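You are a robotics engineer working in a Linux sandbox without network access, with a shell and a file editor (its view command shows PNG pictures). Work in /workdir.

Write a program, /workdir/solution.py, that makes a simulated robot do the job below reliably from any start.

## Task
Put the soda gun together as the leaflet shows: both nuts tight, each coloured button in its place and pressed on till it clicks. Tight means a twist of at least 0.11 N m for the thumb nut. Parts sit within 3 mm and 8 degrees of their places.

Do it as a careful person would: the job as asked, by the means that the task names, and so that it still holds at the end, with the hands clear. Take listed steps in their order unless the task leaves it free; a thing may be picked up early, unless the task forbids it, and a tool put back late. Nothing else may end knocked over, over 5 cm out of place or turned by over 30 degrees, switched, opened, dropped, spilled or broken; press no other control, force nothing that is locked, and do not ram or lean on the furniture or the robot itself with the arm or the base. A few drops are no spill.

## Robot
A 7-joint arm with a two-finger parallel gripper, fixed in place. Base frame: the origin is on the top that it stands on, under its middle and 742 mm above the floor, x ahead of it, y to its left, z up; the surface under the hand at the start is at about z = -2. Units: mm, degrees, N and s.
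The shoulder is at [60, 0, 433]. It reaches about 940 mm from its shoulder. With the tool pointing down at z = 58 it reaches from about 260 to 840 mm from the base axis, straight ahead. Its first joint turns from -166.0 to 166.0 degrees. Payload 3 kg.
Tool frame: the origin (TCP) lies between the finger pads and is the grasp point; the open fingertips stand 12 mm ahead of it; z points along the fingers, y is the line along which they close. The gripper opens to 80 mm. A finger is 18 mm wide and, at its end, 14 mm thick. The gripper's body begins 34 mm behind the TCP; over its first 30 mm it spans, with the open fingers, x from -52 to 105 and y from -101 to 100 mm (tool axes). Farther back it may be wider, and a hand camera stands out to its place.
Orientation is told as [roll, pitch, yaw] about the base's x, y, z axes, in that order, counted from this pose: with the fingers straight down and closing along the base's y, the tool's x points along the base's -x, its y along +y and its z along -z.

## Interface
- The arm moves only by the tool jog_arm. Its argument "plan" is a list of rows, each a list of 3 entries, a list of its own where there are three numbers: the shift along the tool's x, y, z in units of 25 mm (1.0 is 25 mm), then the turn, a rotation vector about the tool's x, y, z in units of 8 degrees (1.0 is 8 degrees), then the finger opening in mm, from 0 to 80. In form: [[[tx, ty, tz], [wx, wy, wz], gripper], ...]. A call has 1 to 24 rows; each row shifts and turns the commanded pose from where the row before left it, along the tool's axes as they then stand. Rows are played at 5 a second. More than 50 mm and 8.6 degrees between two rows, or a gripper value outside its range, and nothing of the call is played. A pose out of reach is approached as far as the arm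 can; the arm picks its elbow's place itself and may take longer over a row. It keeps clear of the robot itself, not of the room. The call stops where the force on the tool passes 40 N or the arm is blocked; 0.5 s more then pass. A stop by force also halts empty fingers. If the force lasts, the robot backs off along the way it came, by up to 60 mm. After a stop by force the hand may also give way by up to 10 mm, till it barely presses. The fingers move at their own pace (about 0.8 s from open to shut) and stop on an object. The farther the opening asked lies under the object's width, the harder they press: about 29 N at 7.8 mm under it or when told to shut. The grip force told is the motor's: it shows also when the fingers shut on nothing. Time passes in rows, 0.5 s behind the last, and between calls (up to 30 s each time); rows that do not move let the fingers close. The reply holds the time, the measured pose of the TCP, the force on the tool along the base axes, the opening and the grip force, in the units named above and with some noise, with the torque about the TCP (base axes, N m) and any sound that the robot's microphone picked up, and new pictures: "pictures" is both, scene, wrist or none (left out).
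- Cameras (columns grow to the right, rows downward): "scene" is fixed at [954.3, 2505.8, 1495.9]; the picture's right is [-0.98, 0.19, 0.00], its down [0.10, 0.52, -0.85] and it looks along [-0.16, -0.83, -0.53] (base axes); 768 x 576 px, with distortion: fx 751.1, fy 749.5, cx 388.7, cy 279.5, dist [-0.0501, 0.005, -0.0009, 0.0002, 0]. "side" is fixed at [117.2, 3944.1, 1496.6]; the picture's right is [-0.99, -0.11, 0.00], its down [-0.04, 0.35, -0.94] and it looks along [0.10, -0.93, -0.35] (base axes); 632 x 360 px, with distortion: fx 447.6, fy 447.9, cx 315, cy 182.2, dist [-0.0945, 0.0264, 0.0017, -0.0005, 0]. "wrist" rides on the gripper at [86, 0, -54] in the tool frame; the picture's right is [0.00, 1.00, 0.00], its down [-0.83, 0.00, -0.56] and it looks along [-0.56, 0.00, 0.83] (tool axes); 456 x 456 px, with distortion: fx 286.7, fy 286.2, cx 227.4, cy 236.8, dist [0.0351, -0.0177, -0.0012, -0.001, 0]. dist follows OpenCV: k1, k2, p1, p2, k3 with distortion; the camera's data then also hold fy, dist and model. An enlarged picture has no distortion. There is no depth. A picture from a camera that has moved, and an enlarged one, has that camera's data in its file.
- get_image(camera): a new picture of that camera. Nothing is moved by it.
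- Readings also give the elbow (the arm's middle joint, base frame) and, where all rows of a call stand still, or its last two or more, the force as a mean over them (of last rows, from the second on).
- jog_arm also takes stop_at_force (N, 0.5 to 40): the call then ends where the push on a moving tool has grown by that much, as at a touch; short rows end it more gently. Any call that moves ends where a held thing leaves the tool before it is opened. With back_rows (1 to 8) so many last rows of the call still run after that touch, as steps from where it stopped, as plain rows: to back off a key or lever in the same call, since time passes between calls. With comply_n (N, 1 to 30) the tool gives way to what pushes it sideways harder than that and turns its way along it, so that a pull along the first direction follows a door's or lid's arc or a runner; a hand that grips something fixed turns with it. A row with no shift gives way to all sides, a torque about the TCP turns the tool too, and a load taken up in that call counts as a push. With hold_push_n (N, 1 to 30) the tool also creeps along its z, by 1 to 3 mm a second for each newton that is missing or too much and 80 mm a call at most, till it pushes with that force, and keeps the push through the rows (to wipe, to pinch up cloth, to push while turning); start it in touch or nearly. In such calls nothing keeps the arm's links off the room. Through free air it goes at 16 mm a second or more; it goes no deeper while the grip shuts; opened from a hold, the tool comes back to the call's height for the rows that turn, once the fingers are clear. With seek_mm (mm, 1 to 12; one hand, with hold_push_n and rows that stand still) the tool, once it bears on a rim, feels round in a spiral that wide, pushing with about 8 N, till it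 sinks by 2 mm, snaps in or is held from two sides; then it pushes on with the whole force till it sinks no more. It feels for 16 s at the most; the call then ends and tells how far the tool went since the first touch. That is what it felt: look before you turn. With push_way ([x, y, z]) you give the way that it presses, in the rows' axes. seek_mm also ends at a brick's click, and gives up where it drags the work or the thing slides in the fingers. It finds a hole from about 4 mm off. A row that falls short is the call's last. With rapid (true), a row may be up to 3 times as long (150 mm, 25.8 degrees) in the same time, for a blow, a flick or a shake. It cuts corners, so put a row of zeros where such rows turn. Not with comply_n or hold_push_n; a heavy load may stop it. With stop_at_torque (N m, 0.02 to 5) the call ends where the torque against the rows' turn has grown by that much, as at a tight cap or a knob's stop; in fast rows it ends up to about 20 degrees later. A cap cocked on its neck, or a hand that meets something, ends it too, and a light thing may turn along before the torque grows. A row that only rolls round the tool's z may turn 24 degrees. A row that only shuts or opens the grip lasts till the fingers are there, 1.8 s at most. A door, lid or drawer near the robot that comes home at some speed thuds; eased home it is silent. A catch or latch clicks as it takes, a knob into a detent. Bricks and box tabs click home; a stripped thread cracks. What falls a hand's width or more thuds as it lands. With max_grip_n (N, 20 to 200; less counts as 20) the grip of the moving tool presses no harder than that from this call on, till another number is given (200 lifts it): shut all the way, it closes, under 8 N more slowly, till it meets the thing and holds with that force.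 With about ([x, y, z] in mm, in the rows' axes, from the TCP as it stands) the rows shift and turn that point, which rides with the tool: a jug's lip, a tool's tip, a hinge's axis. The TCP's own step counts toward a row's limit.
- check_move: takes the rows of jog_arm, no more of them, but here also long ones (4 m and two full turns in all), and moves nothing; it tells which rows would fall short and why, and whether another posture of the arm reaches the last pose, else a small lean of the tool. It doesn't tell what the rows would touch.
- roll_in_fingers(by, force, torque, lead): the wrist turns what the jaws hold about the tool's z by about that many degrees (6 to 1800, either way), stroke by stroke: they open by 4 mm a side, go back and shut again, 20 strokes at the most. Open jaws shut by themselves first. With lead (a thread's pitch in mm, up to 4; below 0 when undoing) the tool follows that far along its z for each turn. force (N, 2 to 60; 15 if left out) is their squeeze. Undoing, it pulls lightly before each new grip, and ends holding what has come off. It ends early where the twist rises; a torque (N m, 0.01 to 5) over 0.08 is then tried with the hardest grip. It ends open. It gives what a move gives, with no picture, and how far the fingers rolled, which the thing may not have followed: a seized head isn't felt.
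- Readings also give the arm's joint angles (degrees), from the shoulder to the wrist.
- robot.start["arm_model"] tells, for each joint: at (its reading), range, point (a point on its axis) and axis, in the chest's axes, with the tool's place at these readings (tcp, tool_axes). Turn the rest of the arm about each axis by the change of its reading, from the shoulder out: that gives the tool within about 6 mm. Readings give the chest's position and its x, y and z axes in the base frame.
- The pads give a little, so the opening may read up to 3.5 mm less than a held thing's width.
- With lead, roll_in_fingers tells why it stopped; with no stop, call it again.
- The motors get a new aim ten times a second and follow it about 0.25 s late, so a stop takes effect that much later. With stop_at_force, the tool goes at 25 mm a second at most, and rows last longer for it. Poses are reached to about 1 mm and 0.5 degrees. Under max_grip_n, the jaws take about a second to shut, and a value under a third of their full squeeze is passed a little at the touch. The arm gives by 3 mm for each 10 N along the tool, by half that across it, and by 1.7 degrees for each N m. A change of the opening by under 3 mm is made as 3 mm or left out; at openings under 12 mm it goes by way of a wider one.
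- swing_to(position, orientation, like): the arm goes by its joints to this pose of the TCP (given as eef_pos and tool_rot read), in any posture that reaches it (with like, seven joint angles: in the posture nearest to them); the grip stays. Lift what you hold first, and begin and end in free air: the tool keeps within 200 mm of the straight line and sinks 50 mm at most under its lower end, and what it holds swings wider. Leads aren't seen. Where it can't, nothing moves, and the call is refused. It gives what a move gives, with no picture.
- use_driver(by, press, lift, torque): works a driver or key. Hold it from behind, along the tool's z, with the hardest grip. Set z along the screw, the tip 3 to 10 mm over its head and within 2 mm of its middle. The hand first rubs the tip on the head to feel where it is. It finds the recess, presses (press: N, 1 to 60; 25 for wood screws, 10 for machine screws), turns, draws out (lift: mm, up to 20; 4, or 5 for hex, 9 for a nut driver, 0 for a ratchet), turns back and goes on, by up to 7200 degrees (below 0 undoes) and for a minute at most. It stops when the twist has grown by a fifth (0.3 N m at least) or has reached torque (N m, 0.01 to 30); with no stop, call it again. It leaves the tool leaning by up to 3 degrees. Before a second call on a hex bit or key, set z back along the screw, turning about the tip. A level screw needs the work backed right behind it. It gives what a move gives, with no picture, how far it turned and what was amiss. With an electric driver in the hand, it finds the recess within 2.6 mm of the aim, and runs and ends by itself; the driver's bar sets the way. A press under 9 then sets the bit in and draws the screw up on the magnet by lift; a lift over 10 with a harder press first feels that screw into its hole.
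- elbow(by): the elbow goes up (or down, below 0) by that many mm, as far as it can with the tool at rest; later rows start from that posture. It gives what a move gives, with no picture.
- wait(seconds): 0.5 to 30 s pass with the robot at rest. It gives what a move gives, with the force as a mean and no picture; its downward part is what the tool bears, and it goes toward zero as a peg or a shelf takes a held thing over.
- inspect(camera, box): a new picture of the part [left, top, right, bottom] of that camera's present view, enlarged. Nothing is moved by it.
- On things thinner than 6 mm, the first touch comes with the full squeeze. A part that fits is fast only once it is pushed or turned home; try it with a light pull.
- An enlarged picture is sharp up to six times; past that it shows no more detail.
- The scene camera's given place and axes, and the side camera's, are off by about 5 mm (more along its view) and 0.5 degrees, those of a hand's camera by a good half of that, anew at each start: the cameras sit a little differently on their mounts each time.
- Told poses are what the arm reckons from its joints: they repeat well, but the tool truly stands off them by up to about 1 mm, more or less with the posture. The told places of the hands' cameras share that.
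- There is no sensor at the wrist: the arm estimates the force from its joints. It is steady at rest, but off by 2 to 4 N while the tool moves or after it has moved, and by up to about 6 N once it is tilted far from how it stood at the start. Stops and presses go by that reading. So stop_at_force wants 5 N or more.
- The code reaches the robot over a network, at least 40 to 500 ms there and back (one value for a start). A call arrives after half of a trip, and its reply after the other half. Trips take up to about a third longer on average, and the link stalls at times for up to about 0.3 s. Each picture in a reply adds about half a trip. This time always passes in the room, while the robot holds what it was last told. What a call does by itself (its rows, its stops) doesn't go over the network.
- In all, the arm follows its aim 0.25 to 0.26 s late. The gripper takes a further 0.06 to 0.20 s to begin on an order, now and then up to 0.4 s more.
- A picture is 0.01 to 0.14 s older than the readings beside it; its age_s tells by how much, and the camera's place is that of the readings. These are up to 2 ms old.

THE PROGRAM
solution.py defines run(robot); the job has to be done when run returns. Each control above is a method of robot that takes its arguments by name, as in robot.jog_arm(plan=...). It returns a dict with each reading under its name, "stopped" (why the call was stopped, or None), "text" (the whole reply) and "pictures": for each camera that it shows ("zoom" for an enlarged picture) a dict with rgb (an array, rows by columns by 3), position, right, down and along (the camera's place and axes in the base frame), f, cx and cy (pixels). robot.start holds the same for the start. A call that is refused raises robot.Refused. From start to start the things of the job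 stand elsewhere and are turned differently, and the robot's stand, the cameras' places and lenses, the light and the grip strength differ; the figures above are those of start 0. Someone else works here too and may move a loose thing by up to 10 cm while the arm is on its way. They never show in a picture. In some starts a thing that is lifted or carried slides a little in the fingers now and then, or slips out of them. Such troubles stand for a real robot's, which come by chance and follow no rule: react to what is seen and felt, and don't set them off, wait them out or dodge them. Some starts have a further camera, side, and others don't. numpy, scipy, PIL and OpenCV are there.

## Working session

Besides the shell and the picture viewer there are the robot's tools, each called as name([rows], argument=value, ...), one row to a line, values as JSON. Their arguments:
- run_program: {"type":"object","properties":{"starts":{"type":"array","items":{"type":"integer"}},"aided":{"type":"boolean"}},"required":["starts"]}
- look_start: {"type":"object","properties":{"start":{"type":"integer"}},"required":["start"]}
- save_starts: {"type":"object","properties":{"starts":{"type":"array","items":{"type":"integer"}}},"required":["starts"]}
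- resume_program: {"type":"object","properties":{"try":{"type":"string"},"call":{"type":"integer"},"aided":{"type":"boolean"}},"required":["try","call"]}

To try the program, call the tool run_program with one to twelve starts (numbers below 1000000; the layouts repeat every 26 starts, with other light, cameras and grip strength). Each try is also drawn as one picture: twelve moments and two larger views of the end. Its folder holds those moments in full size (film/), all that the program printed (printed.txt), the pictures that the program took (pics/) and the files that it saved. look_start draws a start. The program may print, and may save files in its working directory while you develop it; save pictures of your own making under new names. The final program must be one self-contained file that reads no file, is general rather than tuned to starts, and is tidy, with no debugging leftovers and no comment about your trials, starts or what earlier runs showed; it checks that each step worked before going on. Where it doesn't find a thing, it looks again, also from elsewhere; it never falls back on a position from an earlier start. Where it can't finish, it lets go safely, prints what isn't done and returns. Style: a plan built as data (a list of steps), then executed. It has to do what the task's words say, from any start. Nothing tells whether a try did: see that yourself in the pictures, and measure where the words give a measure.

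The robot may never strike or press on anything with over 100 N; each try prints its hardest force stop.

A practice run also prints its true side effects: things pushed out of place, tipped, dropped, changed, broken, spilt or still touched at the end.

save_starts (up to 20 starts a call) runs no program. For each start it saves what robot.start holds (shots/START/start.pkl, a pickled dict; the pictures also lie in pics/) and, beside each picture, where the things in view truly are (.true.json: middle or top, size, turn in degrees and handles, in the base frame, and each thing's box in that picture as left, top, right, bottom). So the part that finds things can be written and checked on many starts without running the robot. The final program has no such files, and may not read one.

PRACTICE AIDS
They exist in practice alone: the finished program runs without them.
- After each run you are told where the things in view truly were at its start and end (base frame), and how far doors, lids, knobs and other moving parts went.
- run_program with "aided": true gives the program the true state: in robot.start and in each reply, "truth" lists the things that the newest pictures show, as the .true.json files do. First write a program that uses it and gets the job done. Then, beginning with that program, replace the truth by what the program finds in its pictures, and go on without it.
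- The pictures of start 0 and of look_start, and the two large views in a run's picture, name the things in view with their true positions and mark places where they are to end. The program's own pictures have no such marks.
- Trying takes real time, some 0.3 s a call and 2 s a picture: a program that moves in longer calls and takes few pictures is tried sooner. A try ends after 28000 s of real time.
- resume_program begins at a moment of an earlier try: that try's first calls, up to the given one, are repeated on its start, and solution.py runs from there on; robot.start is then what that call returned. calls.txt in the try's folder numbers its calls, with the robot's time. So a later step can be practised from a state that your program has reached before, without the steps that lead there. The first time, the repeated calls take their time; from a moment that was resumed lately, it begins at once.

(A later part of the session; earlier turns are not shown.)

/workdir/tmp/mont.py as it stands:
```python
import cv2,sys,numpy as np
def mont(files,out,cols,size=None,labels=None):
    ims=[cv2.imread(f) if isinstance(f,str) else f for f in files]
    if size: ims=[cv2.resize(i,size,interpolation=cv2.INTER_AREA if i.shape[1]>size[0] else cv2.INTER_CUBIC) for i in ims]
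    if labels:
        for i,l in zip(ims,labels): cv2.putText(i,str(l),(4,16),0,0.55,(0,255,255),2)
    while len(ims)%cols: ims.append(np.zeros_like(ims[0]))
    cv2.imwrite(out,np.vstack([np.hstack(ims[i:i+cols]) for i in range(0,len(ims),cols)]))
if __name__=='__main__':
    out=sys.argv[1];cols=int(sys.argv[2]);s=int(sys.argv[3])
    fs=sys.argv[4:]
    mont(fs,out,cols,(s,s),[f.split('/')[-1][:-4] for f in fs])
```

```bash
cd /workdir && cat src/10_head.py src/20_geometry.py src/30_camera.py src/40_arm.py
```

```text
"""Puts the soda gun together as its leaflet shows: valves, button plate, thumb nuts, buttons.

Everything is found with the hand camera, by laying the known shapes on the edges in its pictures.
Units are mm, degrees and N. A pose of the hand is [x, y, z, yaw, tilt]; the tilt is a turn about
the line along which the fingers close, and raises the camera where it is positive.
The gun's frame lies on its top, amid the six bores: x points to the nozzle, y to the label.
"""
import heapq
from dataclasses import dataclass, replace
from functools import lru_cache
from itertools import combinations, product

import cv2
import numpy as np
from numpy.lib.stride_tricks import sliding_window_view
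from numpy.linalg import norm
from scipy.optimize import least_squares, linear_sum_assignment
from scipy.spatial.transform import Rotation

# ---------------------------------------------------------------- geometry

X, Y, Z = np.eye(3)
FINGERS_DOWN = np.diag([-1.0, 1.0, -1.0])


class Trouble(Exception):
    """Something did not go as planned; the step may be tried again."""


def turn(vector):
    return Rotation.from_rotvec(vector, degrees=True).as_matrix()


def unit(vectors):
    return vectors / np.maximum(norm(vectors, axis=-1, keepdims=True), 1e-9)


def wrap(angle, low=-180.0):
    return (angle - low) % 360 + low


def bearing(vector):
    return np.degrees(np.arctan2(vector[..., 1], vector[..., 0]))


def heading(angle):
    angle = np.radians(angle)
    return np.stack([np.cos(angle), np.sin(angle), np.zeros_like(angle)], -1)


def hand_axes(yaw, tilt):
    return turn(np.multiply.outer(yaw, Z)) @ FINGERS_DOWN @ turn(np.multiply.outer(tilt, Y))


def shifted(pose, shift):
    return np.r_[pose[:3] + shift, pose[3:]]


@dataclass
class Frame:
    """An upright frame."""
    origin: np.ndarray
    yaw: float

    def along(self, vectors):
        return np.asarray(vectors, float) @ turn(self.yaw * Z).T

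    def at(self, points):
        return self.origin + self.along(points)

    def local(self, points):
        return (points - self.origin) @ turn(self.yaw * Z)

    def edges(self, edges):
        return self.at(edges[0]), self.along(edges[1])

    def solids(self, solids):
        return [solid.moved(self.origin, turn(self.yaw * Z)) for solid in solids]


@dataclass
class Solid:
    """A box; a radius rounds the edges along its z, as far as to make it a cylinder."""
    middle: np.ndarray
    axes: np.ndarray
    half: np.ndarray
    radius: float = 0.0

    def moved(self, place, axes):
        return Solid(place + axes @ self.middle, axes @ self.axes, self.half, self.radius)

    def skin(self, spacing=np.inf):
        """Points on its faces; without a spacing, its corners."""
        ticks = [np.linspace(-half, half, int(2 * half / spacing) + 2) for half in self.half]
        points = np.array(list(product(*ticks)))
        return self.middle + points[(np.abs(points) == self.half).any(1)] @ self.axes.T

    def distance(self, points):
        x, y, z = np.moveaxis(np.abs((points - self.middle) @ self.axes) - self.half, -1, 0)
        return beyond(beyond(x + self.radius, y + self.radius) - self.radius, z)


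def beyond(one, other):
    """The distance from a corner, given the distances from its two faces."""
    return np.where((one > 0) & (other > 0), np.sqrt(one ** 2 + other ** 2), np.maximum(one, other))


def box(*spans):
    low, high = np.sort(np.array(spans, float)).T
    return Solid((low + high) / 2, np.eye(3), (high - low) / 2)


def axes_about(axis, toward=(0.6, 0.7, 0.4)):
    """Axes with z along the axis, and x leaning toward the other direction."""
    across = unit(np.cross(axis, np.add(toward, (1e-3, 2e-3, 0))))
    return np.stack([np.cross(across, axis), across, axis], 1)


def rod(start, end, radius):
    start, end = np.array(start, float), np.array(end, float)
    half = np.array([radius, radius, norm(end - start) / 2])
    return Solid((start + end) / 2, axes_about(unit(end - start)), half, radius)


def clearance(points, solids, enough=100.0):
    """How far each point is from the nearest solid, but no more than enough."""
    cloud = points.reshape(-1, 3)
    low, high = cloud.min(0), cloud.max(0)
    gaps = np.full(points.shape[:-1], enough)
    for solid in solids:
        if norm(solid.middle - solid.middle.clip(low, high)) < norm(solid.half) + enough:
            gaps = np.minimum(gaps, solid.distance(points))
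    return gaps


def choices(*ranges):
    """Every combination of the values, as one array for each range."""
    return np.array(list(product(*ranges)), float).T


def circle(centre, radius, count=24):
    """Edges are pairs of points and tangents; these run counterclockwise."""
    angles = np.arange(count) * 360 / count
    return centre + radius * heading(angles), heading(angles + 90)


def line(start, end, count=16):
    start, end = np.array(start, float), np.array(end, float)
    shares = (np.arange(count)[:, None] + 0.5) / count
    return start + shares * (end - start), np.tile(unit(end - start), (count, 1))


def joined(edges):
    return tuple(np.concatenate(column) for column in zip(*edges))


def rectangle(left, right, near, far, z=0.0, count=16):
    corners = [(left, near, z), (right, near, z), (right, far, z), (left, far, z)]
    return joined([line(corners[i - 1], corners[i], count) for i in range(4)])


# ---------------------------------------------------------------- pictures

CAMERA_PLACE = np.array([86.0, 0.0, -54.0])
CAMERA_AXES = np.array([[0.0, 1.0, 0.0], [-0.827, 0.0, -0.562], [-0.562, 0.0, 0.827]]).T


class Shot:
    """An enlarged picture of the hand camera. mount: how that camera is off (shift, turn)."""

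    def __init__(self, picture, mount):
        self.rgb = picture["rgb"].astype(np.float32)
        self.tone = cv2.GaussianBlur(self.rgb, (0, 0), 0.8)
        self.size = self.rgb.shape[0]
        self.focal = picture["f"]
        self.middle = np.array([picture["cx"], picture["cy"]])
        self.told_eye = np.array(picture["position"], float)
        self.told_axes = np.stack([picture[key] for key in ("right", "down", "along")], 1)
        self.open = np.pad(np.ones((self.size - 6,) * 2, np.uint8), 3)
        self.remount(mount)

    def remount(self, mount):
        self.eye = self.told_eye + self.told_axes @ mount[:3]
        self.axes = self.told_axes @ turn(mount[3:])

    def pixels(self, points):
        seen = (points - self.eye) @ self.axes
        return self.middle + self.focal * seen[..., :2] / np.maximum(seen[..., 2:], 1.0)

    def scale(self, point):
        """Pixels for each mm at that point."""
        return self.focal / max((point - self.eye) @ self.axes[:, 2], 1.0)

    def hide(self, solids):
        """Rules out the parts of the picture that these solids cover."""
        for solid in solids:
            corners = solid.skin()
            if ((corners - self.eye) @ self.axes[:, 2]).max() > 0:
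                hull = cv2.convexHull(self.pixels(corners).round().astype(np.int32))
                cv2.fillConvexPoly(self.open, hull, 0)
        return self

    def shows(self, points):
        return sample(self.open, self.pixels(points), cv2.INTER_NEAREST) > 0

    def on_level(self, pixels, z):
        rays = np.c_[(pixels - self.middle) / self.focal, np.ones(len(pixels))] @ self.axes.T
        return self.eye + rays * (z - self.eye[2]) / rays[:, 2:]

    def colours(self, points):
        return sample(self.tone, self.pixels(points))

    def across(self, points, tangents):
        """Where edges lie in the picture, and their normals there (outward on a circle)."""
        pixels = self.pixels(points)
        ahead = unit(self.pixels(points + 0.05 * tangents) - pixels)
        return pixels, np.stack([-ahead[..., 1], ahead[..., 0]], -1)

    def snap(self, points, tangents, reach, polarity=0):
        """The strongest picture edge within reach pixels of each point: place, normal, contrast."""
        pixels, normals = self.across(points, tangents)
        offsets = np.arange(-np.ceil(reach) - 0.5, np.ceil(reach) + 0.6, 0.25)
        profile = sample(self.tone, pixels[:, None] + offsets[:, None] * normals[:, None],
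                         cv2.INTER_CUBIC)
        steps, offsets = profile[:, 4:] - profile[:, :-4], offsets[2:-2]
        contrast = polarity * steps.sum(2) / 1.7 if polarity else norm(steps, axis=2)
        best = contrast.argmax(1)
        peak = (best > 0) & (best < len(offsets) - 1) & self.shows(points)
        return pixels + offsets[best, None] * normals, normals, contrast.max(1).clip(0) * peak


def sample(image, pixels, method=cv2.INTER_LINEAR):
    flat = pixels.reshape(-1, 2).astype(np.float32)
    rows = np.resize(flat, (len(flat) // 1024 + 1, 1024, 2))
    values = cv2.remap(image, rows, None, method, borderMode=cv2.BORDER_REPLICATE)
    return values.reshape(-1, *image.shape[2:])[:len(flat)].reshape(
        *pixels.shape[:-1], *image.shape[2:])


def fit(model, guess, shots, reaches, slack, polarity=0):
    """Lays model(values, shot) -> edges on the pictures.

    reaches: how far to look for an edge in each round (mm). slack: how far each value may be
    expected from the guess. Gives the values and the share of the edges that the pictures bear out.
    """
    guess = values = np.array(guess, float)

    def gaps(trial, targets):
        return np.concatenate([((shot.pixels(model(trial, shot)[0]) - place) * normal).sum(1) / scale
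                               for shot, (place, normal, scale) in zip(shots, targets)])

    for reach in reaches:
        targets, weights, shown = [], [], []
        for shot in shots:
            points, tangents = model(values, shot)
            scale = shot.scale(points.mean(0))
            place, normal, contrast = shot.snap(points, tangents, max(reach * scale, 2), polarity)
            targets.append((place, normal, max(reach * scale / 3, 0.7)))
            weights.append(np.clip((contrast - 1.5) / 4, 0, 1))
            shown.append(shot.shows(points))
        weight = np.concatenate(weights)

        def residuals(trial):
            gap = gaps(trial, targets)
            return np.r_[weight * gap / np.sqrt(1 + gap ** 2 / 2), (trial - guess) / slack]

        values = least_squares(residuals, values, x_scale=slack, max_nfev=15).x
    close = np.abs(gaps(values, targets)) < 1.5
    return values, (weight * close).sum() / max(np.concatenate(shown).sum(), 1)


# ---------------------------------------------------------------- the arm

SHOULDER = np.array([60.0, 0.0, 433.0])
UPPER_ARM, FOREARM = 326.6, 392.8
YAW_SPAN = (-100.0, 195.0)  # of the hand against the arm's own bearing, as the last joint allows
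STAND = [box((-205, 140), (-135, 210), (78, 100)), rod((0, 0, 0), (0, 0, 80), 105),
         box((-90, 135), (-92, 92), (100, 200)), rod((60, 0, 200), (60, 0, 350), 70)]
PALM = [box((-19, 19), (-101, 101), (-60, -34)), box((-24, 24), (-101, 101), (-100, -60)),
        box((-52, -19), (-16, 16), (-86, -50)), box((73, 108), (-14, 14), (-88, -52)),
        box((24, 73), (-14, 14), (-108, -72))]


def fingers(opening):
    """Pads and shanks in the tool's frame."""
    return [box((-half, half), side * (opening / 2 + np.array(across)), along) for side in (-1, 1)
            for half, across, along in ((9, (0, 14), (-6, 12)), (10, (3, 20), (-17, -6)),
                                        (10.5, (6, 26), (-34, -17)))]


def reachable_yaw(point, yaw):
    """That yaw, counted so that the last joint gets there."""
    return wrap(yaw, bearing(point - SHOULDER) + sum(YAW_SPAN) / 2 - 180)


def poses_for(target, point, yaw, tilt):
    """The poses that bring a point, given in the tool's frame, to the target."""
    place = target - np.einsum("...ij,...j", hand_axes(yaw, tilt), point)
    return np.concatenate([place, np.stack([reachable_yaw(place, yaw), tilt], -1)], -1)


def view_poses(target, distance, yaw, tilt):
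    """The poses that have the target in the middle of the camera's view."""
    return poses_for(target, CAMERA_PLACE + np.multiply.outer(distance, CAMERA_AXES[:, 2]), yaw, tilt)


def posture(poses):
    """The tool's place and axes, and roughly where wrist and elbow are while the elbow is up."""
    axes = hand_axes(poses[:, 3], poses[:, 4])
    flange = poses[:, :3] - 207 * axes[..., 2]
    side = heading(bearing(flange - SHOULDER) + 90)
    wrist = flange + 88 * unit(np.cross(side, axes[..., 2]))
    span = norm(wrist - SHOULDER, axis=1, keepdims=True)
    along = ((span ** 2 + UPPER_ARM ** 2 - FOREARM ** 2) / (2 * span)).clip(-UPPER_ARM, UPPER_ARM)
    way = (wrist - SHOULDER) / span
    elbow = SHOULDER + along * way + np.sqrt(UPPER_ARM ** 2 - along ** 2) * np.cross(way, side)
    return poses[:, :3], axes, wrist, elbow


def strain(poses):
    """How awkward each pose is for the arm; infinite where it is out of reach."""
    _, axes, wrist, elbow = posture(poses)
    outward = heading(bearing(poses[:, :3] - 207 * axes[..., 2] - SHOULDER))

    def pitch(vectors):
        return np.degrees(np.arctan2((vectors * outward).sum(1), -vectors[:, 2]))

    span = norm(wrist - SHOULDER, axis=1)
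    bend = pitch(wrist - elbow) - 12 - pitch(axes[..., 2])
    twist = poses[:, 3] - bearing(outward)
    lean = np.degrees(np.arcsin((axes[..., 2] * np.cross(Z, outward)).sum(1)))
    ahead = ((wrist - SHOULDER) * outward).sum(1)
    return sum(np.interp(value, limits, (3, 0, 0, 3), np.inf, np.inf) for value, limits in (
        (span, (245, 310, 670, 714)), (bend, (-26, -10, 150, 170)), (lean, (-53, -5, 5, 53)),
        (twist, (YAW_SPAN[0], -70, 165, YAW_SPAN[1])), (ahead, (150, 200, 800, 900))))


class Linkage:
    """The arm's joints, as the robot describes them."""

    def __init__(self, start):
        self.model = {key: np.array(value, float) for key, value in start["arm_model"].items()}
        self.chest = np.array(start["chest position"], float)

    def posture(self, joints):
        """The tool's place and axes, the wrist and the elbow, for rows of joint angles."""
        model, shift, axes, pivots = self.model, self.chest, np.eye(3), []
        for angles, point, axis in zip((joints - model["at"]).T, model["point"], unit(model["axis"])):
            pivots.append(shift + axes @ point)
            axes = axes @ turn(np.outer(angles, axis))
            shift = pivots[-1] - axes @ point
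        return shift + axes @ model["tcp"], axes @ model["tool_axes"].T, pivots[5], pivots[3]

    def solve(self, pose):
        """Joint angles for the pose, with the elbow up; None if there are none."""
        axes = hand_axes(*pose[3:])
        way = bearing(pose[:3] - 207 * axes[:, 2] - SHOULDER)
        low, high = (self.model["range"] + [3, -3]).T

        def misses(joints):
            place, reached, _, _ = self.posture(joints)
            return np.c_[place - pose[:3], 200 * (reached - axes).reshape(-1, 9),
                         joints * [0, 0, 0.03, 0, 0.015, 0, 0]]

        def slopes(joints):
            rows = misses(joints + 0.01 * np.eye(8, 7))
            return (rows[:7] - rows[7]).T / 0.01

        guess = np.clip([way, 30, 0, 120, 0, 40, way - pose[3]], low, high)
        found = least_squares(lambda joints: misses(joints[None])[0], guess, slopes, (low, high),
                              ftol=1e-4, max_nfev=80)
        return found.x if norm(found.fun[:12]) < 1 and abs(found.x[2]) < 60 else None


class Arm:
    """Moves the hand along straight lines, and keeps its readings."""

    def __init__(self, robot):
        self.robot = robot
        self.lens = robot.start["pictures"]["wrist"]
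        self.linkage = Linkage(robot.start)
        self.mount = np.zeros(6)
        self.heard = ""
        self.note(robot.start)
        self.opening = float(np.clip(self.width, 0, 80))

    def note(self, reply, aim=None):
        """Keeps a reply's readings. aim: where the call should have ended, if nothing stopped it."""
        self.reply = reply
        self.place = np.array(reply["eef_pos"], float)
        self.axes = Rotation.from_euler("xyz", reply["tool_rot"], degrees=True).as_matrix()
        self.axes = self.axes @ FINGERS_DOWN
        self.joints = np.array(reply["joint angles"], float)
        self.width = reply["width"]
        self.heard += "".join(row for row in reply["text"].splitlines() if row.startswith("heard"))
        self.aim_place, self.aim_axes = aim or (self.place, self.axes)

    @property
    def pose(self):
        yaw = reachable_yaw(self.place, bearing(self.axes[:, 1]) - 90)
        return np.r_[self.place, yaw, np.degrees(np.arctan2(self.axes[2, 0], -self.axes[2, 2]))]

    def rows(self, poses, step, swing):
        """The rows that lead through the poses, by at most step mm and swing degrees each."""
        rows, place, axes = [], self.aim_place, self.aim_axes
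        start = np.r_[place, self.pose[3:]]
        for end in poses:
            count = int(max(norm(end[:3] - start[:3]) / step, norm(end[3:] - start[3:]) / swing)) + 1
            for pose in np.linspace(start, end, count + 1)[1:]:
                new_axes = hand_axes(*pose[3:])
                spin = Rotation.from_matrix(axes.T @ new_axes).as_rotvec(degrees=True)
                spin *= min(1, (swing + 1) / max(norm(spin), 1e-9))
                rows.append([((pose[:3] - place) @ axes / 25).tolist(), (spin / 8).tolist(),
                             self.opening])
                place, axes = pose[:3], axes @ turn(spin)
            start = end
        return rows

    def go(self, *poses, step=35.0, **guards):
        """Goes through the poses; tells whether it got to the last without a stop."""
        rows = self.rows(poses, step, 7.5)
        for first in range(0, len(rows), 24):
            reply = self.robot.jog_arm(plan=rows[first:first + 24], **guards)
            if reply["stopped"] or "out of reach" in reply["text"]:
                self.note(reply)
                return False
            self.note(reply, (poses[-1][:3], hand_axes(*poses[-1][3:])))
        return True

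    def move(self, *poses, **options):
        """Goes through free air, and learns from the miss where the arm's own aim lies."""
        if not self.go(*poses, **options):
            raise Trouble(self.reply["stopped"] or "a pose was out of reach")
        miss = Rotation.from_matrix(self.axes @ self.aim_axes.T).as_rotvec(degrees=True)
        self.aim_place = self.aim_place + 0.4 * (self.place - self.aim_place)
        self.aim_axes = turn(0.4 * miss) @ self.aim_axes

    def swing(self, pose, joints):
        """Goes by the joints to a pose in free air."""
        angles = Rotation.from_matrix(hand_axes(*pose[3:]) @ FINGERS_DOWN).as_euler("xyz", degrees=True)
        reply = self.robot.swing_to(position=pose[:3].tolist(), orientation=angles.tolist(),
                                    like=joints.tolist())
        self.note(reply)
        if reply["stopped"]:
            raise Trouble(reply["stopped"])

    def reaches(self, poses):
        fewer = poses[::-(len(poses) // 22 + 1)][::-1]
        try:
            return "fall short" not in self.robot.check_move(plan=self.rows(fewer, 900, 170))["text"]
        except self.robot.Refused:
            return False

    def hold_still(self, count, **options):
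        reply = self.robot.jog_arm(plan=[[[0, 0, 0], [0, 0, 0], self.opening]] * count, **options)
        self.note(reply, None if options or reply["stopped"] else (self.aim_place, self.aim_axes))

    def grip(self, opening):
        self.opening = float(opening)
        self.hold_still(2)

    def shoot(self, point=None, radius=None):
        """A picture of what lies within radius of the point, or of the whole view."""
        size = self.lens["rgb"].shape[0]
        middle, half = np.full(2, size / 2), size / 2
        if point is not None:
            seen = ((point - self.place) @ self.axes - CAMERA_PLACE) @ CAMERA_AXES - self.mount[:3]
            scale = self.lens["f"] / max(seen[2], 1.0)
            half = np.clip(radius * scale, size / 12, size / 2)
            middle = np.clip([self.lens["cx"], self.lens["cy"]] + scale * seen[:2], half, size - half)
        area = np.round(np.r_[middle - half, middle + half]).astype(int).tolist()
        shot = Shot(self.robot.inspect(camera="wrist", box=area)["pictures"]["zoom"], self.mount)
        return shot.hide([solid.moved(self.place, self.axes) for solid in fingers(self.width + 2)])
```

```bash
cd /workdir && cat src/50_gun.py src/60_parts.py
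```

```text
# ---------------------------------------------------------------- finding the gun

GUN_HEIGHT = 70.0
BORES = np.array([[x, y, 0.0] for y in (-13, 13) for x in (27, 0, -27)])
STUDS = np.array([[56.0, 0.0, 0.0], [-56.0, 0.0, 0.0]])
BORE_EDGES = joined([circle(bore, 6.75) for bore in BORES])
LABEL_DOTS = np.array([[x, y, 3 - GUN_HEIGHT] for y in (41, 63) for x in (35, 0, -35)])
BASE_PLATE = box((-170, 100), (-45, 81), (-GUN_HEIGHT, 3 - GUN_HEIGHT))
HOSE = [(-160, 0, -15), (-188, -1, -17), (-200, -18, -21), (-205, -60, -30), (-205, -108, -29),
        (-205, -126, -42), (-205, -128, -70)]
GUN_BODY = [box((-68, 68), (-26, 26), (-29, 0)), rod((-150, 0, -15), (-68, 0, -15), 18),
            box((68, 90), (-17, 17), (-42, 0)), box((90, 106), (-11, 11), (-54, -16)),
            box((-119, -111), (-24, 24), (-67, 3)), box((-126, -104), (-22, 22), (-67, -25)),
            box((-60, 60), (-15, 15), (-67, -29)),
            *(rod(start, end, 9) for start, end in zip(HOSE, HOSE[1:]))]
GUN_FITTINGS = [BASE_PLATE, rod(HOSE[-1], HOSE[-1] + 5 * Z, 16),
                *(rod(stud, stud + 15 * Z, 2.5) for stud in STUDS)]


def spot_gun(shot, level):
    """The gun's frame, but for half a turn, from six black spots on a dark face; or None."""
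    grey = shot.tone.mean(2)
    bore = 13.5 * shot.focal / (shot.eye[2] - level)
    reach = int(round(0.8 * bore))
    ring = cv2.circle(np.zeros((2 * reach + 1,) * 2, np.uint8), (reach, reach), reach, 1)
    darker = cv2.GaussianBlur(grey, (0, 0), bore / 8) < 0.7 * cv2.erode(grey, ring)
    middles = cv2.connectedComponentsWithStats(darker.astype(np.uint8))[3][1:]
    spots = shot.on_level(middles, level)
    found = []
    for one, other in combinations(spots, 2):
        size = norm(one - other) / 26
        if abs(size - 1) < 0.15:
            frame = Frame((one + other) / 2, bearing(one - other) + 90)
            gaps = norm(frame.at(size * BORES)[:, None] - spots, axis=2)
            shade = shot.colours(frame.at([[x, 0, 0] for x in (-40, -13, 13, 40)])).mean()
            if gaps.min(1).max() < 4 and shade < 105:
                six = spots[gaps.argmin(1)]
                found.append((shade, Frame(six.mean(0), bearing(BORES[:, 0] @ six))))
    return min(found, key=lambda entry: entry[0])[1] if found else None


def label_contrast(shot, gun):
    """How much brighter the label's dots are than the black between them."""
    between = [[x, y, LABEL_DOTS[0, 2]] for y in (41, 63) for x in (-49, -17, 17, 49)]
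    return (np.median(shot.colours(gun.at(LABEL_DOTS)).max(1))
            - np.median(shot.colours(gun.at(between)).max(1)))


def fit_mount(shots, gun):
    """The camera's mount and the gun's frame that fit pictures of the bores from all sides."""
    def bores(values, shot):
        shot.remount(values[:6])
        return Frame(values[6:9], values[9]).edges(BORE_EDGES)

    sightings = []
    for shot in shots:
        seen = spot_gun(shot, gun.origin[2])
        if seen:
            seen.yaw = gun.yaw + wrap(2 * (seen.yaw - gun.yaw)) / 2
            values, _ = fit(lambda v, _: Frame(v[:3], v[3]).edges(BORE_EDGES),
                            np.r_[seen.origin, seen.yaw], [shot], (3, 1), [10, 10, 10, 3], 1)
            sightings.append((shot, shot.pixels(Frame(values[:3], values[3]).at(BORE_EDGES[0]))))
    if len(sightings) < 4:
        raise Trouble("the bores were not seen from enough sides")
    guess = np.r_[np.zeros(6), gun.origin, gun.yaw]
    slack = np.array([3, 3, 4, 0.3, 0.3, 0.3, 20, 20, 20, 5])
    rough = least_squares(lambda v: np.concatenate(
        [(shot.pixels(bores(v, shot)[0]) - pixels).ravel() / 10 for shot, pixels in sightings]
        + [(v - guess) / slack]), guess, x_scale=slack).x
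    values, support = fit(bores, rough, [shot for shot, _ in sightings], (2, 1.5), slack, 1)
    if support < 0.6:
        raise Trouble("the pictures of the gun do not agree")
    return values[:6], Frame(values[6:9], values[9])


# ---------------------------------------------------------------- the parts


@dataclass(frozen=True)
class Turned:
    """A round kind of part.

    profile: (height, radius) from foot to head. rims: such circles that show inside the outline.
    holds: where it can be gripped, as (from height, to height, width); the best comes first.
    """
    name: str
    count: int
    profile: tuple
    rims: tuple
    holds: tuple

    @property
    def height(self):
        return self.profile[-1][0]

    @property
    def radius(self):
        return max(radius for _, radius in self.profile)

    @property
    def barrels(self):
        return [(low, high, radius) for (low, radius), (high, _) in zip(self.profile, self.profile[1:])
                if high - low > 4]

    @property
    def solids(self):
        return [rod(-self.height / 2 * Z, (min(high + 2.5, self.height) - self.height / 2) * Z, radius)
                for _, high, radius in self.barrels]

    @lru_cache(maxsize=None)
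    def outline(self, slant):
        """The edges that show from slant degrees off the axis, toward x."""
        heights, radii = np.array(self.profile).T
        view = turn(slant * Y) @ Z

        def blocked(points, way):
            rays = points[:, None] + np.geomspace(0.2, 40, 40)[:, None] * way
            within = np.interp(rays[..., 2], heights, radii, 0, 0) - norm(rays[..., :2], axis=2)
            return (within > 0.02).any(1)

        edges = []
        for height, radius in sorted({*self.profile, *self.rims}):
            points, tangents = circle(height * Z, radius, 4 * round(radius))
            shown = ~blocked(points, -view) | ((height, radius) in self.rims)
            edges.append((points[shown], tangents[shown]))
        for (low, high, radius), side in product(self.barrels, (-Y, Y)):
            count = round((high - low) * view[0] / 1.6)
            edges.append(line(radius * side + low * Z, radius * side + high * Z, count))
        points, tangents = joined(edges)
        shown = ~blocked(points, view)
        return points[shown] - self.height / 2 * Z, tangents[shown]

    def edges(self, view):
        points, tangents = self.outline(2 * round(np.degrees(np.arccos(view[2].clip(-1, 1))) / 2))
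        x, y = unit(view[:2] + 1e-6)
        spin = np.array([[x, y, 0], [-y, x, 0], [0, 0, 1]])
        return points @ spin, tangents @ spin


class Plate:
    name, count, height, radius = "button plate", 1, 6, 73
    holds = ((-1.3, 6, 52),)
    solids = [box((-68, 68), (-26, 26), (-3, 3))]
    face = joined([*(circle(bore + 3 * Z, 5.6, 14) for bore in BORES),
                   *(circle(stud + 3 * Z, 3.3, 8) for stud in STUDS), rectangle(-68, 68, -26, 26, 3, 8)])

    def edges(self, view):
        return self.face


VALVE = Turned("valve", 6, ((0, 5), (1.4, 6.5), (17.4, 6.5), (17.5, 5), (33.5, 5), (36, 3.5)),
               ((36, 3.5), (17.4, 6.5), (13.3, 6.5), (5.3, 6.5), (0, 5)), ((17.4, 36, 10), (0.5, 17.4, 13)))
NUT = Turned("thumb nut", 2, ((0, 7.8), (2, 7.8), (2.1, 5.7), (7.9, 5.7), (8, 9.5), (18, 9.5), (19, 8.55)),
             ((19, 8.55), (8, 9.5), (0, 7.8), (0, 3)), ((6, 19, 19),))
BUTTON = Turned("button", 6, ((0, 8), (11.8, 8), (13, 6.85)),
                ((13, 6.85), (0, 8), (0, 5.3)), ((0.5, 13, 16),))
PLATE = Plate()
KINDS = (VALVE, PLATE, NUT, BUTTON)


@dataclass(eq=False)
class Part:
    """Its z runs from foot to head. score tells how well the pictures bear it out."""
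    kind: object
    middle: np.ndarray
    axes: np.ndarray
    score: float = 0.0
    colour: np.ndarray = None

    @property
    def axis(self):
        return self.axes[:, 2]

    @property
    def stance(self):
        """1 if it stands, 0 if it lies on its side, -1 if it stands on its head."""
        return round(self.axis[2])

    @property
    def solids(self):
        return [solid.moved(self.middle, self.axes) for solid in self.kind.solids]

    def at(self, height):
        return self.middle + (height - self.kind.height / 2) * self.axis

    def moved(self, place, axes):
        return replace(self, middle=place + axes @ self.middle, axes=axes @ self.axes)

    def nudged(self, change):
        return replace(self, middle=self.middle + change[:3], axes=turn(change[3:]) @ self.axes)

    def edges(self, eye, like=None):
        """The edges that show from the eye; like: a nearby pose that decides which ones those are."""
        like = like or self
        points, tangents = self.kind.edges(unit(eye - like.middle) @ like.axes)
        return self.middle + points @ self.axes.T, tangents @ self.axes.T


def standing(kind, foot, yaw=0.0):
    return Part(kind, foot + kind.height / 2 * Z, turn(yaw * Z))


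def rests(kind, stances=(1, 0, -1)):
    """The ways in which a part of that kind can rest on the origin."""
    if kind is PLATE:
        return [standing(kind, height * Z, yaw) for height in (0, 14) for yaw in range(0, 180, 3)]
    upright = standing(kind, np.zeros(3))
    lying = [Part(kind, kind.radius * Z, axes_about(heading(float(angle))))
             for angle in range(0, 360, 10 if kind is VALVE else 20)]
    ways = [upright, replace(upright, axes=turn(180 * X)), *lying]
    return [part for part in ways if part.stance in stances]


# ---------------------------------------------------------------- finding things on the table


def edge_field(image):
    """The edges as complex numbers: the angle is twice the edge's, the size 1 on a clear edge."""
    tone = np.log(image.clip(0) + 40)
    slopes = (cv2.Scharr(tone, -1, 0, 1) - 1j * cv2.Scharr(tone, -1, 1, 0)) / 32
    nearby = cv2.dilate((np.abs(slopes) ** 2).sum(2), np.ones((3, 3)))
    return (slopes ** 2).sum(2) / (nearby + 0.035 ** 2)


def flattened(shot, grid):
    """The picture as it falls on a level grid of points."""
    blur = 0.45 * norm(grid[0, 1] - grid[0, 0]) * shot.scale(grid.mean((0, 1)))
    tone = cv2.GaussianBlur(shot.rgb, (0, 0), np.clip(blur, 0.4, 8))
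    return sample(tone, shot.pixels(grid), cv2.INTER_CUBIC)


def level_grid(frame, xs, ys, z):
    return frame.at(np.stack(np.broadcast_arrays(xs, ys[:, None], z), -1))


def spot_parts(shots, area, half, shapes):
    """Where the shapes may rest within half (x, y) of the area's origin; the likeliest first."""
    lift, rim = 10.0, 76
    cell = int(np.clip(min(shot.eye[2] - area.origin[2] for shot in shots) / 9, 20, 40))
    counts = np.ceil(2 * np.array(half) / cell).astype(int)
    xs, ys = (np.arange(-rim, count * cell + rim) - count * cell // 2 for count in counts)
    grid = level_grid(area, xs, ys, lift)
    views = [(area.local(shot.eye), edge_field(flattened(shot, grid)), shot.shows(grid)) for shot in shots]
    busy = np.any([(np.abs(field) > 0.6) & shown for _, field, shown in views], 0)
    views = [(eye, sliding_window_view(field * shown, (cell, cell)),
              sliding_window_view(shown, (cell, cell))) for eye, field, shown in views]
    found = []
    for column, row in product(*(rim + cell * np.arange(count) for count in counts)):
        if busy[row - 8:row + cell + 8, column - 8:column + cell + 8].sum() < 15:
            continue
        agreed, seen = np.zeros((2, len(shapes), cell, cell))
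        for (eye, field, shown), (index, shape) in product(views, enumerate(shapes)):
            eye = eye - [xs[column + cell // 2], ys[row + cell // 2], 0]
            points, tangents = shape.edges(eye)
            rays = np.stack([points, points + 0.1 * tangents]) - eye
            here, ahead = (eye + rays * (lift - eye[2]) / rays[..., 2:]) @ [1, 1j, 0]
            at = (row + here.imag.round().astype(int).clip(-rim, rim),
                  column + here.real.round().astype(int).clip(-rim, rim))
            expected = np.exp(-2j * np.angle(ahead - here)).astype(np.complex64)
            agreed[index] += np.tensordot(expected, field[at], 1).real / len(here)
            seen[index] += shown[at].sum(0, np.uint8) / len(here)
        scores = agreed / (seen + 0.3)
        best = scores.max(0)
        for y, x in np.argwhere((best > 0.18) & (best == cv2.dilate(best, np.ones((11, 11))))):
            shape = replace(shapes[scores[:, y, x].argmax()], score=best[y, x])
            found.append(shape.moved(area.at([xs[column + x], ys[row + y], 0]), turn(area.yaw * Z)))
    return sorted(found, key=lambda part: -part.score)


def refine(part, shots, freedom, reaches=(1.5, 0.7, 0.4)):
    """The part, laid closely on the pictures.

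    freedom: rows of (shift, turn); each is a way in which the part may be off, by a likely amount.
    """
    values, support = fit(lambda v, shot: part.nudged(v @ freedom).edges(shot.eye, part),
                          np.zeros(len(freedom)), shots, reaches, np.ones(len(freedom)))
    return replace(part.nudged(values @ freedom), score=support)


def spot_leaflet(shots, table):
    """Solids round the leaflet and what is kept beside it, from its foot: a long edge on the table."""
    xs, ys = np.arange(-450, 450, 1.5), np.arange(-440, -110, 1.5)
    grid = level_grid(table, xs, ys, 0)
    shown = [shot.shows(grid) for shot in shots]
    field = sum(edge_field(flattened(shot, grid)) * seen for shot, seen in zip(shots, shown))
    field = field / np.maximum(sum(shown), 1.5)
    lines = []
    for angle in np.arange(-25, 25, 0.25):
        rows = np.arange(len(ys))[:, None] + np.round(xs * np.tan(np.radians(angle)) / 1.5).astype(int)
        fits = (field[rows.clip(0, len(ys) - 1), np.arange(len(xs))] * np.exp(-2j * np.radians(angle))).real
        total = np.cumsum(np.where((rows > 0) & (rows < len(ys) - 1), fits, 0) - 0.45, 1)
        runs = total - np.minimum.accumulate(total, 1)
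        row, last = np.unravel_index(runs.argmax(), runs.shape)
        lines.append((runs.max(), ys[row], angle, xs[total[row, :last + 1].argmin()], xs[last]))
    _, y, angle, first, last = max(lines)
    if last - first < 300:
        raise Trouble("the leaflet was not found")
    ends = np.array([first - 15, last + 15]) / np.cos(np.radians(angle))
    sheet = box(ends, (-200, 0), (-20, 320)).moved(np.zeros(3), turn(18 * X))
    foot = Frame(table.at([0, y, 0]), table.yaw + angle)
    return foot.solids([sheet, box(ends, (-230, -100), (0, 305)), box((last, 700), (-230, -50), (0, 120))])


def spot_rack(shots, table):
    """The blue valve stand as a list of one solid; an empty list if there is none."""
    grid = level_grid(table, np.arange(104, 460, 2), np.arange(-180, 220, 2), 14)
    votes = 0
    for shot in shots:
        red, _, blue = np.moveaxis(shot.colours(grid), -1, 0)
        votes = votes + shot.shows(grid) * np.sign(blue - 1.25 * red)
    outlines = cv2.findContours((votes > 0).astype(np.uint8), cv2.RETR_EXTERNAL, cv2.CHAIN_APPROX_SIMPLE)[0]
    patches = [cv2.minAreaRect(outline) for outline in outlines if cv2.contourArea(outline) > 1900]
    return [Solid(grid[round(y), round(x)] - 7 * Z, turn((table.yaw + angle) * Z), np.array([*size, 7]) + 1)
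            for (x, y), size, angle in patches]
```

```bash
cd /workdir && cat src/70_bench.py src/80_scout.py dev/hook.py tmp/off.py
```

```text
# ---------------------------------------------------------------- getting about

PALM_SKIN = np.concatenate([solid.skin(12) for solid in PALM])


@lru_cache(maxsize=None)
def finger_skin(opening):
    return np.concatenate([solid.skin(5) for solid in fingers(opening)])


class Bench:
    """What is known to stand where."""

    def __init__(self, gun):
        self.gun = gun
        self.table = Frame(gun.origin - GUN_HEIGHT * Z, gun.yaw)
        self.screens = STAND + gun.solids(GUN_BODY)
        self.furniture = self.table.solids([box((-400, 400), (-500, -230), (0, 300))])
        self.low_things = gun.solids(GUN_FITTINGS)
        self.loose, self.fitted = [], []

    def floor(self, points):
        """The height of the table or the gun's base plate under the points."""
        local = self.gun.local(points) - BASE_PLATE.middle
        return self.table.origin[2] + 3.0 * (np.abs(local) < BASE_PLATE.half)[..., :2].all(-1)

    def obstacles(self, but=None):
        parts = [solid for part in self.loose + self.fitted if part is not but for solid in part.solids]
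        return self.screens + self.furniture + self.low_things + parts

    def free_sight(self, point, eyes):
        """How far the lines of sight from the eyes to the point stay from all that could hide it."""
        rays = point + np.geomspace(14, 300, 30)[:, None] * unit(eyes - point)[..., None, :]
        return clearance(rays, self.screens + self.furniture).min(-1)


class Pilot:
    """Chooses poses that are clear and within reach, and takes the hand there."""

    def __init__(self, arm, bench):
        self.arm, self.bench = arm, bench
        self.held = None  # the part between the fingers, in the tool's frame

    def room(self, poses, obstacles, opening, load=None):
        """How far hand, forearm and load stay from the obstacles at each pose."""
        axes, flange, wrist, elbow = posture(poses)

        def placed(points):
            return poses[:, None, :3] + points @ axes.transpose(0, 2, 1)

        palm, pads = placed(PALM_SKIN), placed(finger_skin(round(opening)))
        links = np.concatenate([np.linspace(flange + 70 * axes[..., 2], flange - 40 * axes[..., 2], 4),
                                np.linspace(wrist, elbow, 6)])
        gaps = [clearance(palm, obstacles, 30).min(1) - 3, clearance(pads, obstacles, 30).min(1),
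                clearance(links, obstacles).min(0) - 58, (palm[..., 2] - self.bench.floor(palm)).min(1) - 2,
                5 * (pads[..., 2] - self.bench.floor(pads)).min(1)]
        if load:
            skin = np.concatenate([solid.skin(8) for solid in load.solids])
            gaps.append(clearance(placed(skin), obstacles, 30).min(1) + 4)
        return np.min(gaps, 0)

    def route(self, goal):
        """Poses that lead to the goal, as low as is safe; None if there are none."""
        start, top = self.arm.pose, self.bench.table.origin[2]
        obstacles = self.bench.obstacles() + [box((-2e3, 2e3), (-2e3, 2e3), (top - 50, top + 36))]
        opening = max(self.arm.opening, self.arm.width)
        needed = min(14, self.room(np.array([start, goal]), obstacles, opening, self.held).min() - 1)
        for height, near, far, lean in ((0, 0, 999, 1), (110, 0, 999, 1), (150, 330, 740, 1),
                                        (190, 380, 680, 1), (220, 400, 640, 0), (400, 430, 620, 0)):
            over = np.array([start, goal]) * [1, 1, 1, 1, lean]
            offsets = over[:, :2] - SHOULDER[:2]
            over[:, :2] = SHOULDER[:2] + unit(offsets) * norm(offsets, axis=1)[:, None].clip(near, far)
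            over[:, 2] = over[:, 2].clip(top + height)
            poses = arc(np.array([start, *(pose for pose, end in zip(over, (start, goal))
                                           if norm(pose - end) > 1), goal]))
            if (np.isfinite(strain(poses)[min(2, len(poses) - 1):]).all()
                    and self.room(poses, obstacles, opening, self.held).min() >= needed):
                return poses
        return None

    def approach(self, paths, costs, room):
        """Goes to the first pose of the best of the paths, and gives that path.

        room(path) tells how many mm a path has to spare; the fewer, the more it costs.
        """
        paths = np.asarray(paths)
        costs = (costs + strain(paths.reshape(-1, 5)).reshape(len(paths), -1).max(1)
                 + np.abs(paths[:, 0, 3] - self.arm.pose[3]) / 200)
        queue = sorted((cost, True, index) for index, cost in enumerate(costs) if np.isfinite(cost))
        refusals = 0
        while queue and refusals < 40:
            cost, unchecked, index = heapq.heappop(queue)
            if unchecked:
                spare = room(paths[index])
                if spare > 0.5:
                    heapq.heappush(queue, (cost + max(20 / spare - 2, 0), False, index))
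                continue
            route = self.route(paths[index, 0])
            if route is not None and self.arm.reaches(np.r_[route, paths[index, 1:]]):
                self.arm.move(*route)
                return paths[index]
            refusals += 1
        raise Trouble("no clear way was found")

    def look(self, point, radius, distance=170, others=(), side=None):
        """A slanting picture of the point, from another direction than the other shots."""
        farther, yaws, tilts = choices((0, 60, 130, 230), range(0, 360, 15), (-20, -10, 0, 10, 20, 30))
        poses = view_poses(point, distance + farther, yaws, tilts)
        eyes = poses[:, :3] + hand_axes(yaws, tilts) @ CAMERA_PLACE
        ways = unit(eyes - point)
        costs = farther / 100 + np.abs(tilts) / 15 + (18 - self.bench.free_sight(point, eyes)).clip(0) / 2
        for shot in others:
            costs += 8 * (0.7 - norm(ways - unit(shot.eye - point), axis=1)).clip(0)
        if side is not None:
            costs -= 4 * ways @ side
        obstacles, top = self.bench.obstacles(), self.bench.table.origin[2]
        self.arm.opening = 80.0
        self.approach(poses[:, None], np.where(poses[:, 2] > top + 70, costs, np.inf),
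                      lambda path: self.room(path, obstacles, 80).min() - 10)
        if self.arm.width < 75:
            self.arm.grip(80)
        return self.snapshot(point, radius)

    def snapshot(self, point, radius):
        """A picture from here, with all ruled out that stands before the point."""
        shot = self.arm.shoot(point, radius)
        ray = point + np.outer((0, 10), unit(shot.eye - point))
        return shot.hide([solid for solid in self.bench.screens
                          if radius > 100 or np.diff(solid.distance(ray))[0] < 0])


# ---------------------------------------------------------------- looking about

TILES = [(x, y) for row, y in enumerate((-150, 30, 210)) for x in (-365, -135, 95, 325)[::(-1) ** row]]
ON_TABLE = np.diag([2, 2, 1, 0, 0, 6.0])[[0, 1, 2, 5]]


def sight_gun(arm):
    """Looks round from high up till the gun is seen; gives its rough frame and a close picture."""
    arm.opening = 80.0
    arm.move(np.r_[arm.place[:2], max(arm.place[2], 430), arm.pose[3:]])
    first = bearing(arm.place - SHOULDER) + 20
    for way in sorted((25, -45, 80), key=lambda angle: abs(angle - first)) + [50, -10, -80]:
        arm.move(*arc(np.array([arm.pose, np.r_[SHOULDER + 430 * heading(way), way, 24]])))
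        gun = spot_gun(arm.shoot(), GUN_HEIGHT - 4)
        if gun:
            arm.move(view_poses(gun.origin, 400, bearing(gun.origin - SHOULDER), 30))
            shot = arm.shoot(gun.origin, 110)
            gun = spot_gun(shot, gun.origin[2])
        if gun:
            return max((Frame(gun.origin, gun.yaw + half) for half in (0, 180)),
                       key=lambda frame: label_contrast(shot, frame)), shot
    raise Trouble("the gun was not found")


def measure_gun(arm):
    """Circles the gun, to learn both where it is and how the camera sits on the hand."""
    gun, shot = sight_gun(arm)
    shots, way = [shot], bearing(gun.origin - SHOULDER)
    for distance, yaw, tilt in ((260, 0, 0), (170, 0, 30), (150, -75, 0), (160, 5, -15), (150, 85, 0),
                                (160, 165, -15), (180, 165, 25), (260, 100, 0)):
        arm.move(view_poses(gun.origin, distance, way + yaw, tilt))
        shots.append(arm.shoot(gun.origin, 60))
    arm.mount, gun = fit_mount(shots, gun)
    return gun


class Scout:
    """Finds what stands on the table."""

    def __init__(self, pilot):
        self.pilot, self.bench = pilot, pilot.bench
        self.seen = {tile: [] for tile in TILES}

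    def map_furniture(self):
        table, shots = self.bench.table, []
        for x, y in ((-150, -210), (130, -210), (220, -20)):
            shots.append(self.pilot.look(table.at([x, y, 0]), 330, 500, side=table.along(Y) / 2))
        self.bench.furniture = spot_leaflet(shots, table)
        self.bench.low_things += spot_rack(shots, table)

    def sweep(self):
        """Pictures of the whole work area from two sides; gives what may be parts."""
        table, guesses = self.bench.table, []
        for side in (1, -1):
            for tile in TILES[::side]:
                point = table.at([*tile, 10])
                offset = (point - SHOULDER) * [1, 1, 0]
                point += unit(offset) * (np.clip(norm(offset), 200, 830) - norm(offset))
                try:
                    self.seen[tile].append(
                        self.pilot.look(point, 150, 380, self.seen[tile], side * table.along(Y)))
                except Trouble as t:
                    dbg(tile, t)
        return guesses



import pickle, time, builtins
np.set_printoptions(precision=2, suppress=True, linewidth=200, legacy='1.25')
LOG=[]; TAG=['']; T0=time.time()
def dbg(*a):
    with open('dbg.txt','a') as f: builtins.print(*a,file=f)
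class Spy:
    def __init__(s,robot):
        s.r=robot; s.start=robot.start; s.Refused=robot.Refused; s.last=robot.start; s.n=0; s.truth={}
        if 'wrist' not in (robot.start.get('pictures') or {}):
            s.start=dict(robot.start,pictures=robot.get_image(camera='wrist')['pictures'])
    def __getattr__(s,name):
        def call(**k):
            s.n+=1
            try: r=getattr(s.r,name)(**k)
            except s.Refused as e:
                dbg('   #%d'%s.n,'REFUSED',name,{a:b for a,b in k.items() if a!='plan'},e); raise
            if 'eef_pos' in r:
                s.last=r
                ex=[l[:330] for l in r['text'].split('\n') if l.split(':')[0] not in ('t','eef_pos','tool_rot','ft_force','torque','width','gripper_force','joint angles','elbow','chest position','chest axes','mean force',"joints allow a turn about the tool's z of")]
                dbg('   #%d'%s.n,r['t'],name if name!='jog_arm' else 'jog%d g%g'%(len(k['plan']),k['plan'][-1][2]),{a:(np.round(b,1).tolist() if a!='like' else np.round(b).astype(int).tolist()) for a,b in k.items() if a not in('plan','orientation')} or '',r['eef_pos'],r['tool_rot'],'F',r['ft_force'],'Tz',r['torque'][2],'w',r['width'],r['gripper_force'],'q',[int(q) for q in r['joint angles']],*ex)
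            elif name=='check_move': dbg('   #%d'%s.n,'check',r['text'][:200])
            for kind,v in (r.get('pictures') or {}).items():
                l=dict(v,rgb=cv2.imencode('.png',v['rgb'])[1],kind=kind,tag=TAG[0],p=np.array(s.last['eef_pos']),rot=s.last['tool_rot'],q=s.last['joint angles'],width=s.last['width'],truth=r.get('truth'),call=s.n)
                LOG.append(l); dbg('   #%d'%s.n,'pic',len(LOG)-1,TAG[0])
            return r
        return call
def save(**extra):
    pickle.dump(LOG,open('log.pkl','wb')); pickle.dump(extra,open('extra.pkl','wb'))
import sys,glob,pickle,time
sys.path.insert(0,'/workdir/tmp')
from mont import mont
for f in sorted(glob.glob('/workdir/src/*.py')): exec(compile(open(f).read(),f,'exec'))
np.set_printoptions(precision=2, suppress=True, linewidth=200, legacy='1.25')
def load(run):
    if '/' not in run: run='/workdir/runs/'+run
    L=pickle.load(open(run+'/log.pkl','rb')); ex=pickle.load(open(run+'/extra.pkl','rb'))
    S=[]
    for l in L:
        if l['rgb'].ndim<3: l['rgb']=cv2.imdecode(l['rgb'],1)
        s=Shot(l,ex.get('mount',np.zeros(6))); s.l=l; s.tag=l['tag']; S.append(s)
    truth={}
    for l in L:
        for t in l['truth'] or []: truth[(t['name'],)+tuple(t['centre'])]=t
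    ex['truth']=list(truth.values())
    return S,ex,Frame(*ex['gun']) if 'gun' in ex else None
def ortho(s,o,ax,ay,xr,yr,k):
    A,B=np.meshgrid(np.arange(xr[0],xr[1],1/k),np.arange(yr[1],yr[0],-1/k))
    P=o+A[...,None]*ax+B[...,None]*ay
    return (sample(s.rgb,s.pixels(P))*s.shows(P,0)[...,None])[...,::-1].astype(np.uint8).copy()
def bgr(s,k=1): return cv2.resize(s.l['rgb'][...,::-1].copy(),None,fx=k,fy=k,interpolation=cv2.INTER_CUBIC)
def dots(im,s,P,k=1,c=(0,255,0),r=1):
    for u in s.pixels(np.asarray(P).reshape(-1,3)):
        if abs(u).max()<5000: cv2.circle(im,tuple(np.round(((u+.5)*k-.5)*8).astype(int).tolist()),int(r*8),c,-1,cv2.LINE_AA,3)
    return im
RUNS={int(r.split('start')[1]):r for r in glob.glob('/workdir/runs/009_*')+glob.glob('/workdir/runs/010_*')+['/workdir/runs/008_start11'] if not r.endswith('start1')}
def grid(im,xr,yr,k,step=20):
    for x in range(int(np.ceil(xr[0]/step))*step,xr[1],step):
        u=int((x-xr[0])*k); im[::4,u]=(0,255,255); cv2.putText(im,str(x),(u+1,10),0,0.33,(0,255,0),1)
    for y in range(int(np.ceil((yr[0]+1)/step))*step,yr[1],step):
        v=int((yr[1]-y)*k); im[v,::4]=(0,255,255); cv2.putText(im,str(y),(1,v-1),0,0.33,(0,255,0),1)
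    return im
def tool(s):
    return s.l['p'],Rotation.from_euler('xyz',s.l['rot'],degrees=True).as_matrix()@FINGERS_DOWN
def masked(s,gun=None):
    s.hide([f.moved(*tool(s)) for f in fingers(s.l['width'])])
    if gun: s.hide(gun.solids(GUN_BODY)+STAND)
    return s
def small(ex): return [t for t in ex['truth'] if t['name'] in('valve','thumb nut') or t['name'].endswith(' button')]
```

View /workdir/start0/pics/000_wrist.png

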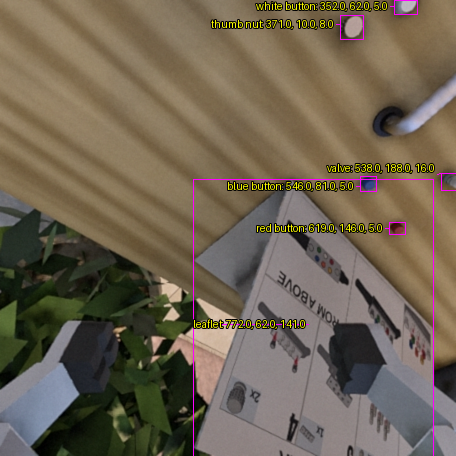

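```bash
cd /workdir && ls runs/019_start12 runs/018_start26; cat runs/019_start12/calls.txt | cut -c1-250; cat dev/e9.py; cat dev/phys.py; cat tmp/lm.py; cat tmp/d.sh
```

```text
runs/018_start26:
calls.txt
dbg.txt
extra.pkl
film
film.png
log.pkl
pics
printed.txt
solution.py

runs/019_start12:
calls.txt
dbg.txt
extra.pkl
film
film.png
log.pkl
pics
printed.txt
solution.py
1 3.6 s swing_to
2 10.2 s swing_to
3 13.6 s swing_to
4 14.4 s jog_arm
5 15.6 s swing_to
6 16.4 s jog_arm
7 17.3 s swing_to
8 18.2 s jog_arm
9 20.5 s swing_to
10 20.6 s check_move
11 21.9 s jog_arm
def run(robot):
    robot=Spy(robot); arm=Arm(robot); ex={}
    try:
        TAG[0]='gun'
        gun=measure_gun(arm)
        ex.update(mount=arm.mount,gun=(gun.origin,gun.yaw)); dbg('MOUNT',arm.mount,gun)
        bench=Bench(gun); pilot=Pilot(arm,bench); scout=Scout(pilot)
        TAG[0]='wide'; scout.map_furniture(); dbg(bench.furniture[1],bench.low_things[-1])
        TAG[0]='tile'; scout.sweep()
        T={}
        for l in LOG:
            for t in l['truth'] or []:
                if t['name'] in('valve','thumb nut','button plate') or t['name'].endswith(' button'):
                    if not any(norm(np.subtract(t['centre'],k))<3 for k in T): T[tuple(t['centre'])]=t
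        todo=[(np.array(k),t['name']) for k,t in T.items()]
        todo+=[(bench.table.at([x,y,10]),'none') for x,y in ((34,55),(-17,50),(-205,-118),(98,0))]
        while todo:
            c,name=todo.pop(int(np.argmin([norm(c-arm.place) for c,_ in todo])))
            TAG[0]='close:%s:%d,%d,%d'%(name,*c)
            r=95 if 'plate' in name else 45
            a=pilot.look(c,r,170 if r<50 else 230); b=pilot.look(c,r,170 if r<50 else 230,[a])
    except Exception as e:
        import traceback; dbg(traceback.format_exc()); print('FAIL',e)
    save(**ex)

GUN=None
def setup(robot):
    robot=Spy(robot); arm=Arm(robot)
    ex=pickle.load(open('/workdir/runs/009_start0/extra.pkl','rb')) if False else None
    return robot,arm
def over(arm,xy,yaw,z=200):
    p=arm.pose
    arm.move(np.r_[p[:2],max(p[2],z),p[3:]],np.r_[xy[:2],z,reachable_yaw(np.r_[xy[:2],0],yaw),0])
def at(arm,z): 
    return np.r_[arm.goal[:2],z,arm.goal[3:]]
def pick(arm,xy,z,yaw,w,**k):
    arm.opening=w; over(arm,xy,yaw)
    y=reachable_yaw(np.r_[xy[:2],0],yaw)
    arm.move(np.r_[xy[:2],z+45,y,0]); TAG[0]='hover'; arm.shoot(np.r_[xy[:2],z-10],40)
    arm.go(np.r_[xy[:2],z,y,0],step=15); TAG[0]='down'; arm.shoot(np.r_[xy[:2],z-10],40)
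    arm.grip(0,**k); arm.move(np.r_[xy[:2],200,y,0]); TAG[0]='held'; arm.shoot(arm.place-[0,0,10],40)
MO=[-0.03112613, -3.80781299, -1.28542405, -0.3649693 ,  0.04862237,-0.07616707]; GO=[501.66273658, 317.7360571 ,  67.5]; GY=50.93
exec(open('/workdir/tmp/off.py').read())
run,tag,cols,w=sys.argv[1:5]
S=[(i,s) for i,s in enumerate(load(run)[0]) if s.tag.startswith(tuple(tag.split(',')))]
if len(sys.argv)>5: S=eval('S[%s]'%sys.argv[5])
mont([bgr(s) for i,s in S],'/workdir/tmp/a.png',int(cols),(int(w),int(w)),['%d %s'%(i,s.tag[:22]) for i,s in S])
#!/bin/bash
# compact view of dbg lines on stdin
sed -E -e 's/F \[[^]]*\] Tz [^ ]* //' -e 's/; the commanded pose.*//' -e 's/the force on the tool changed by as much as was asked/FORCE/' -e 's/, /,/g' -e 's/^ +//' -e "s/'stop_at_force': /saf/" | cut -c1-${1:-220}
```

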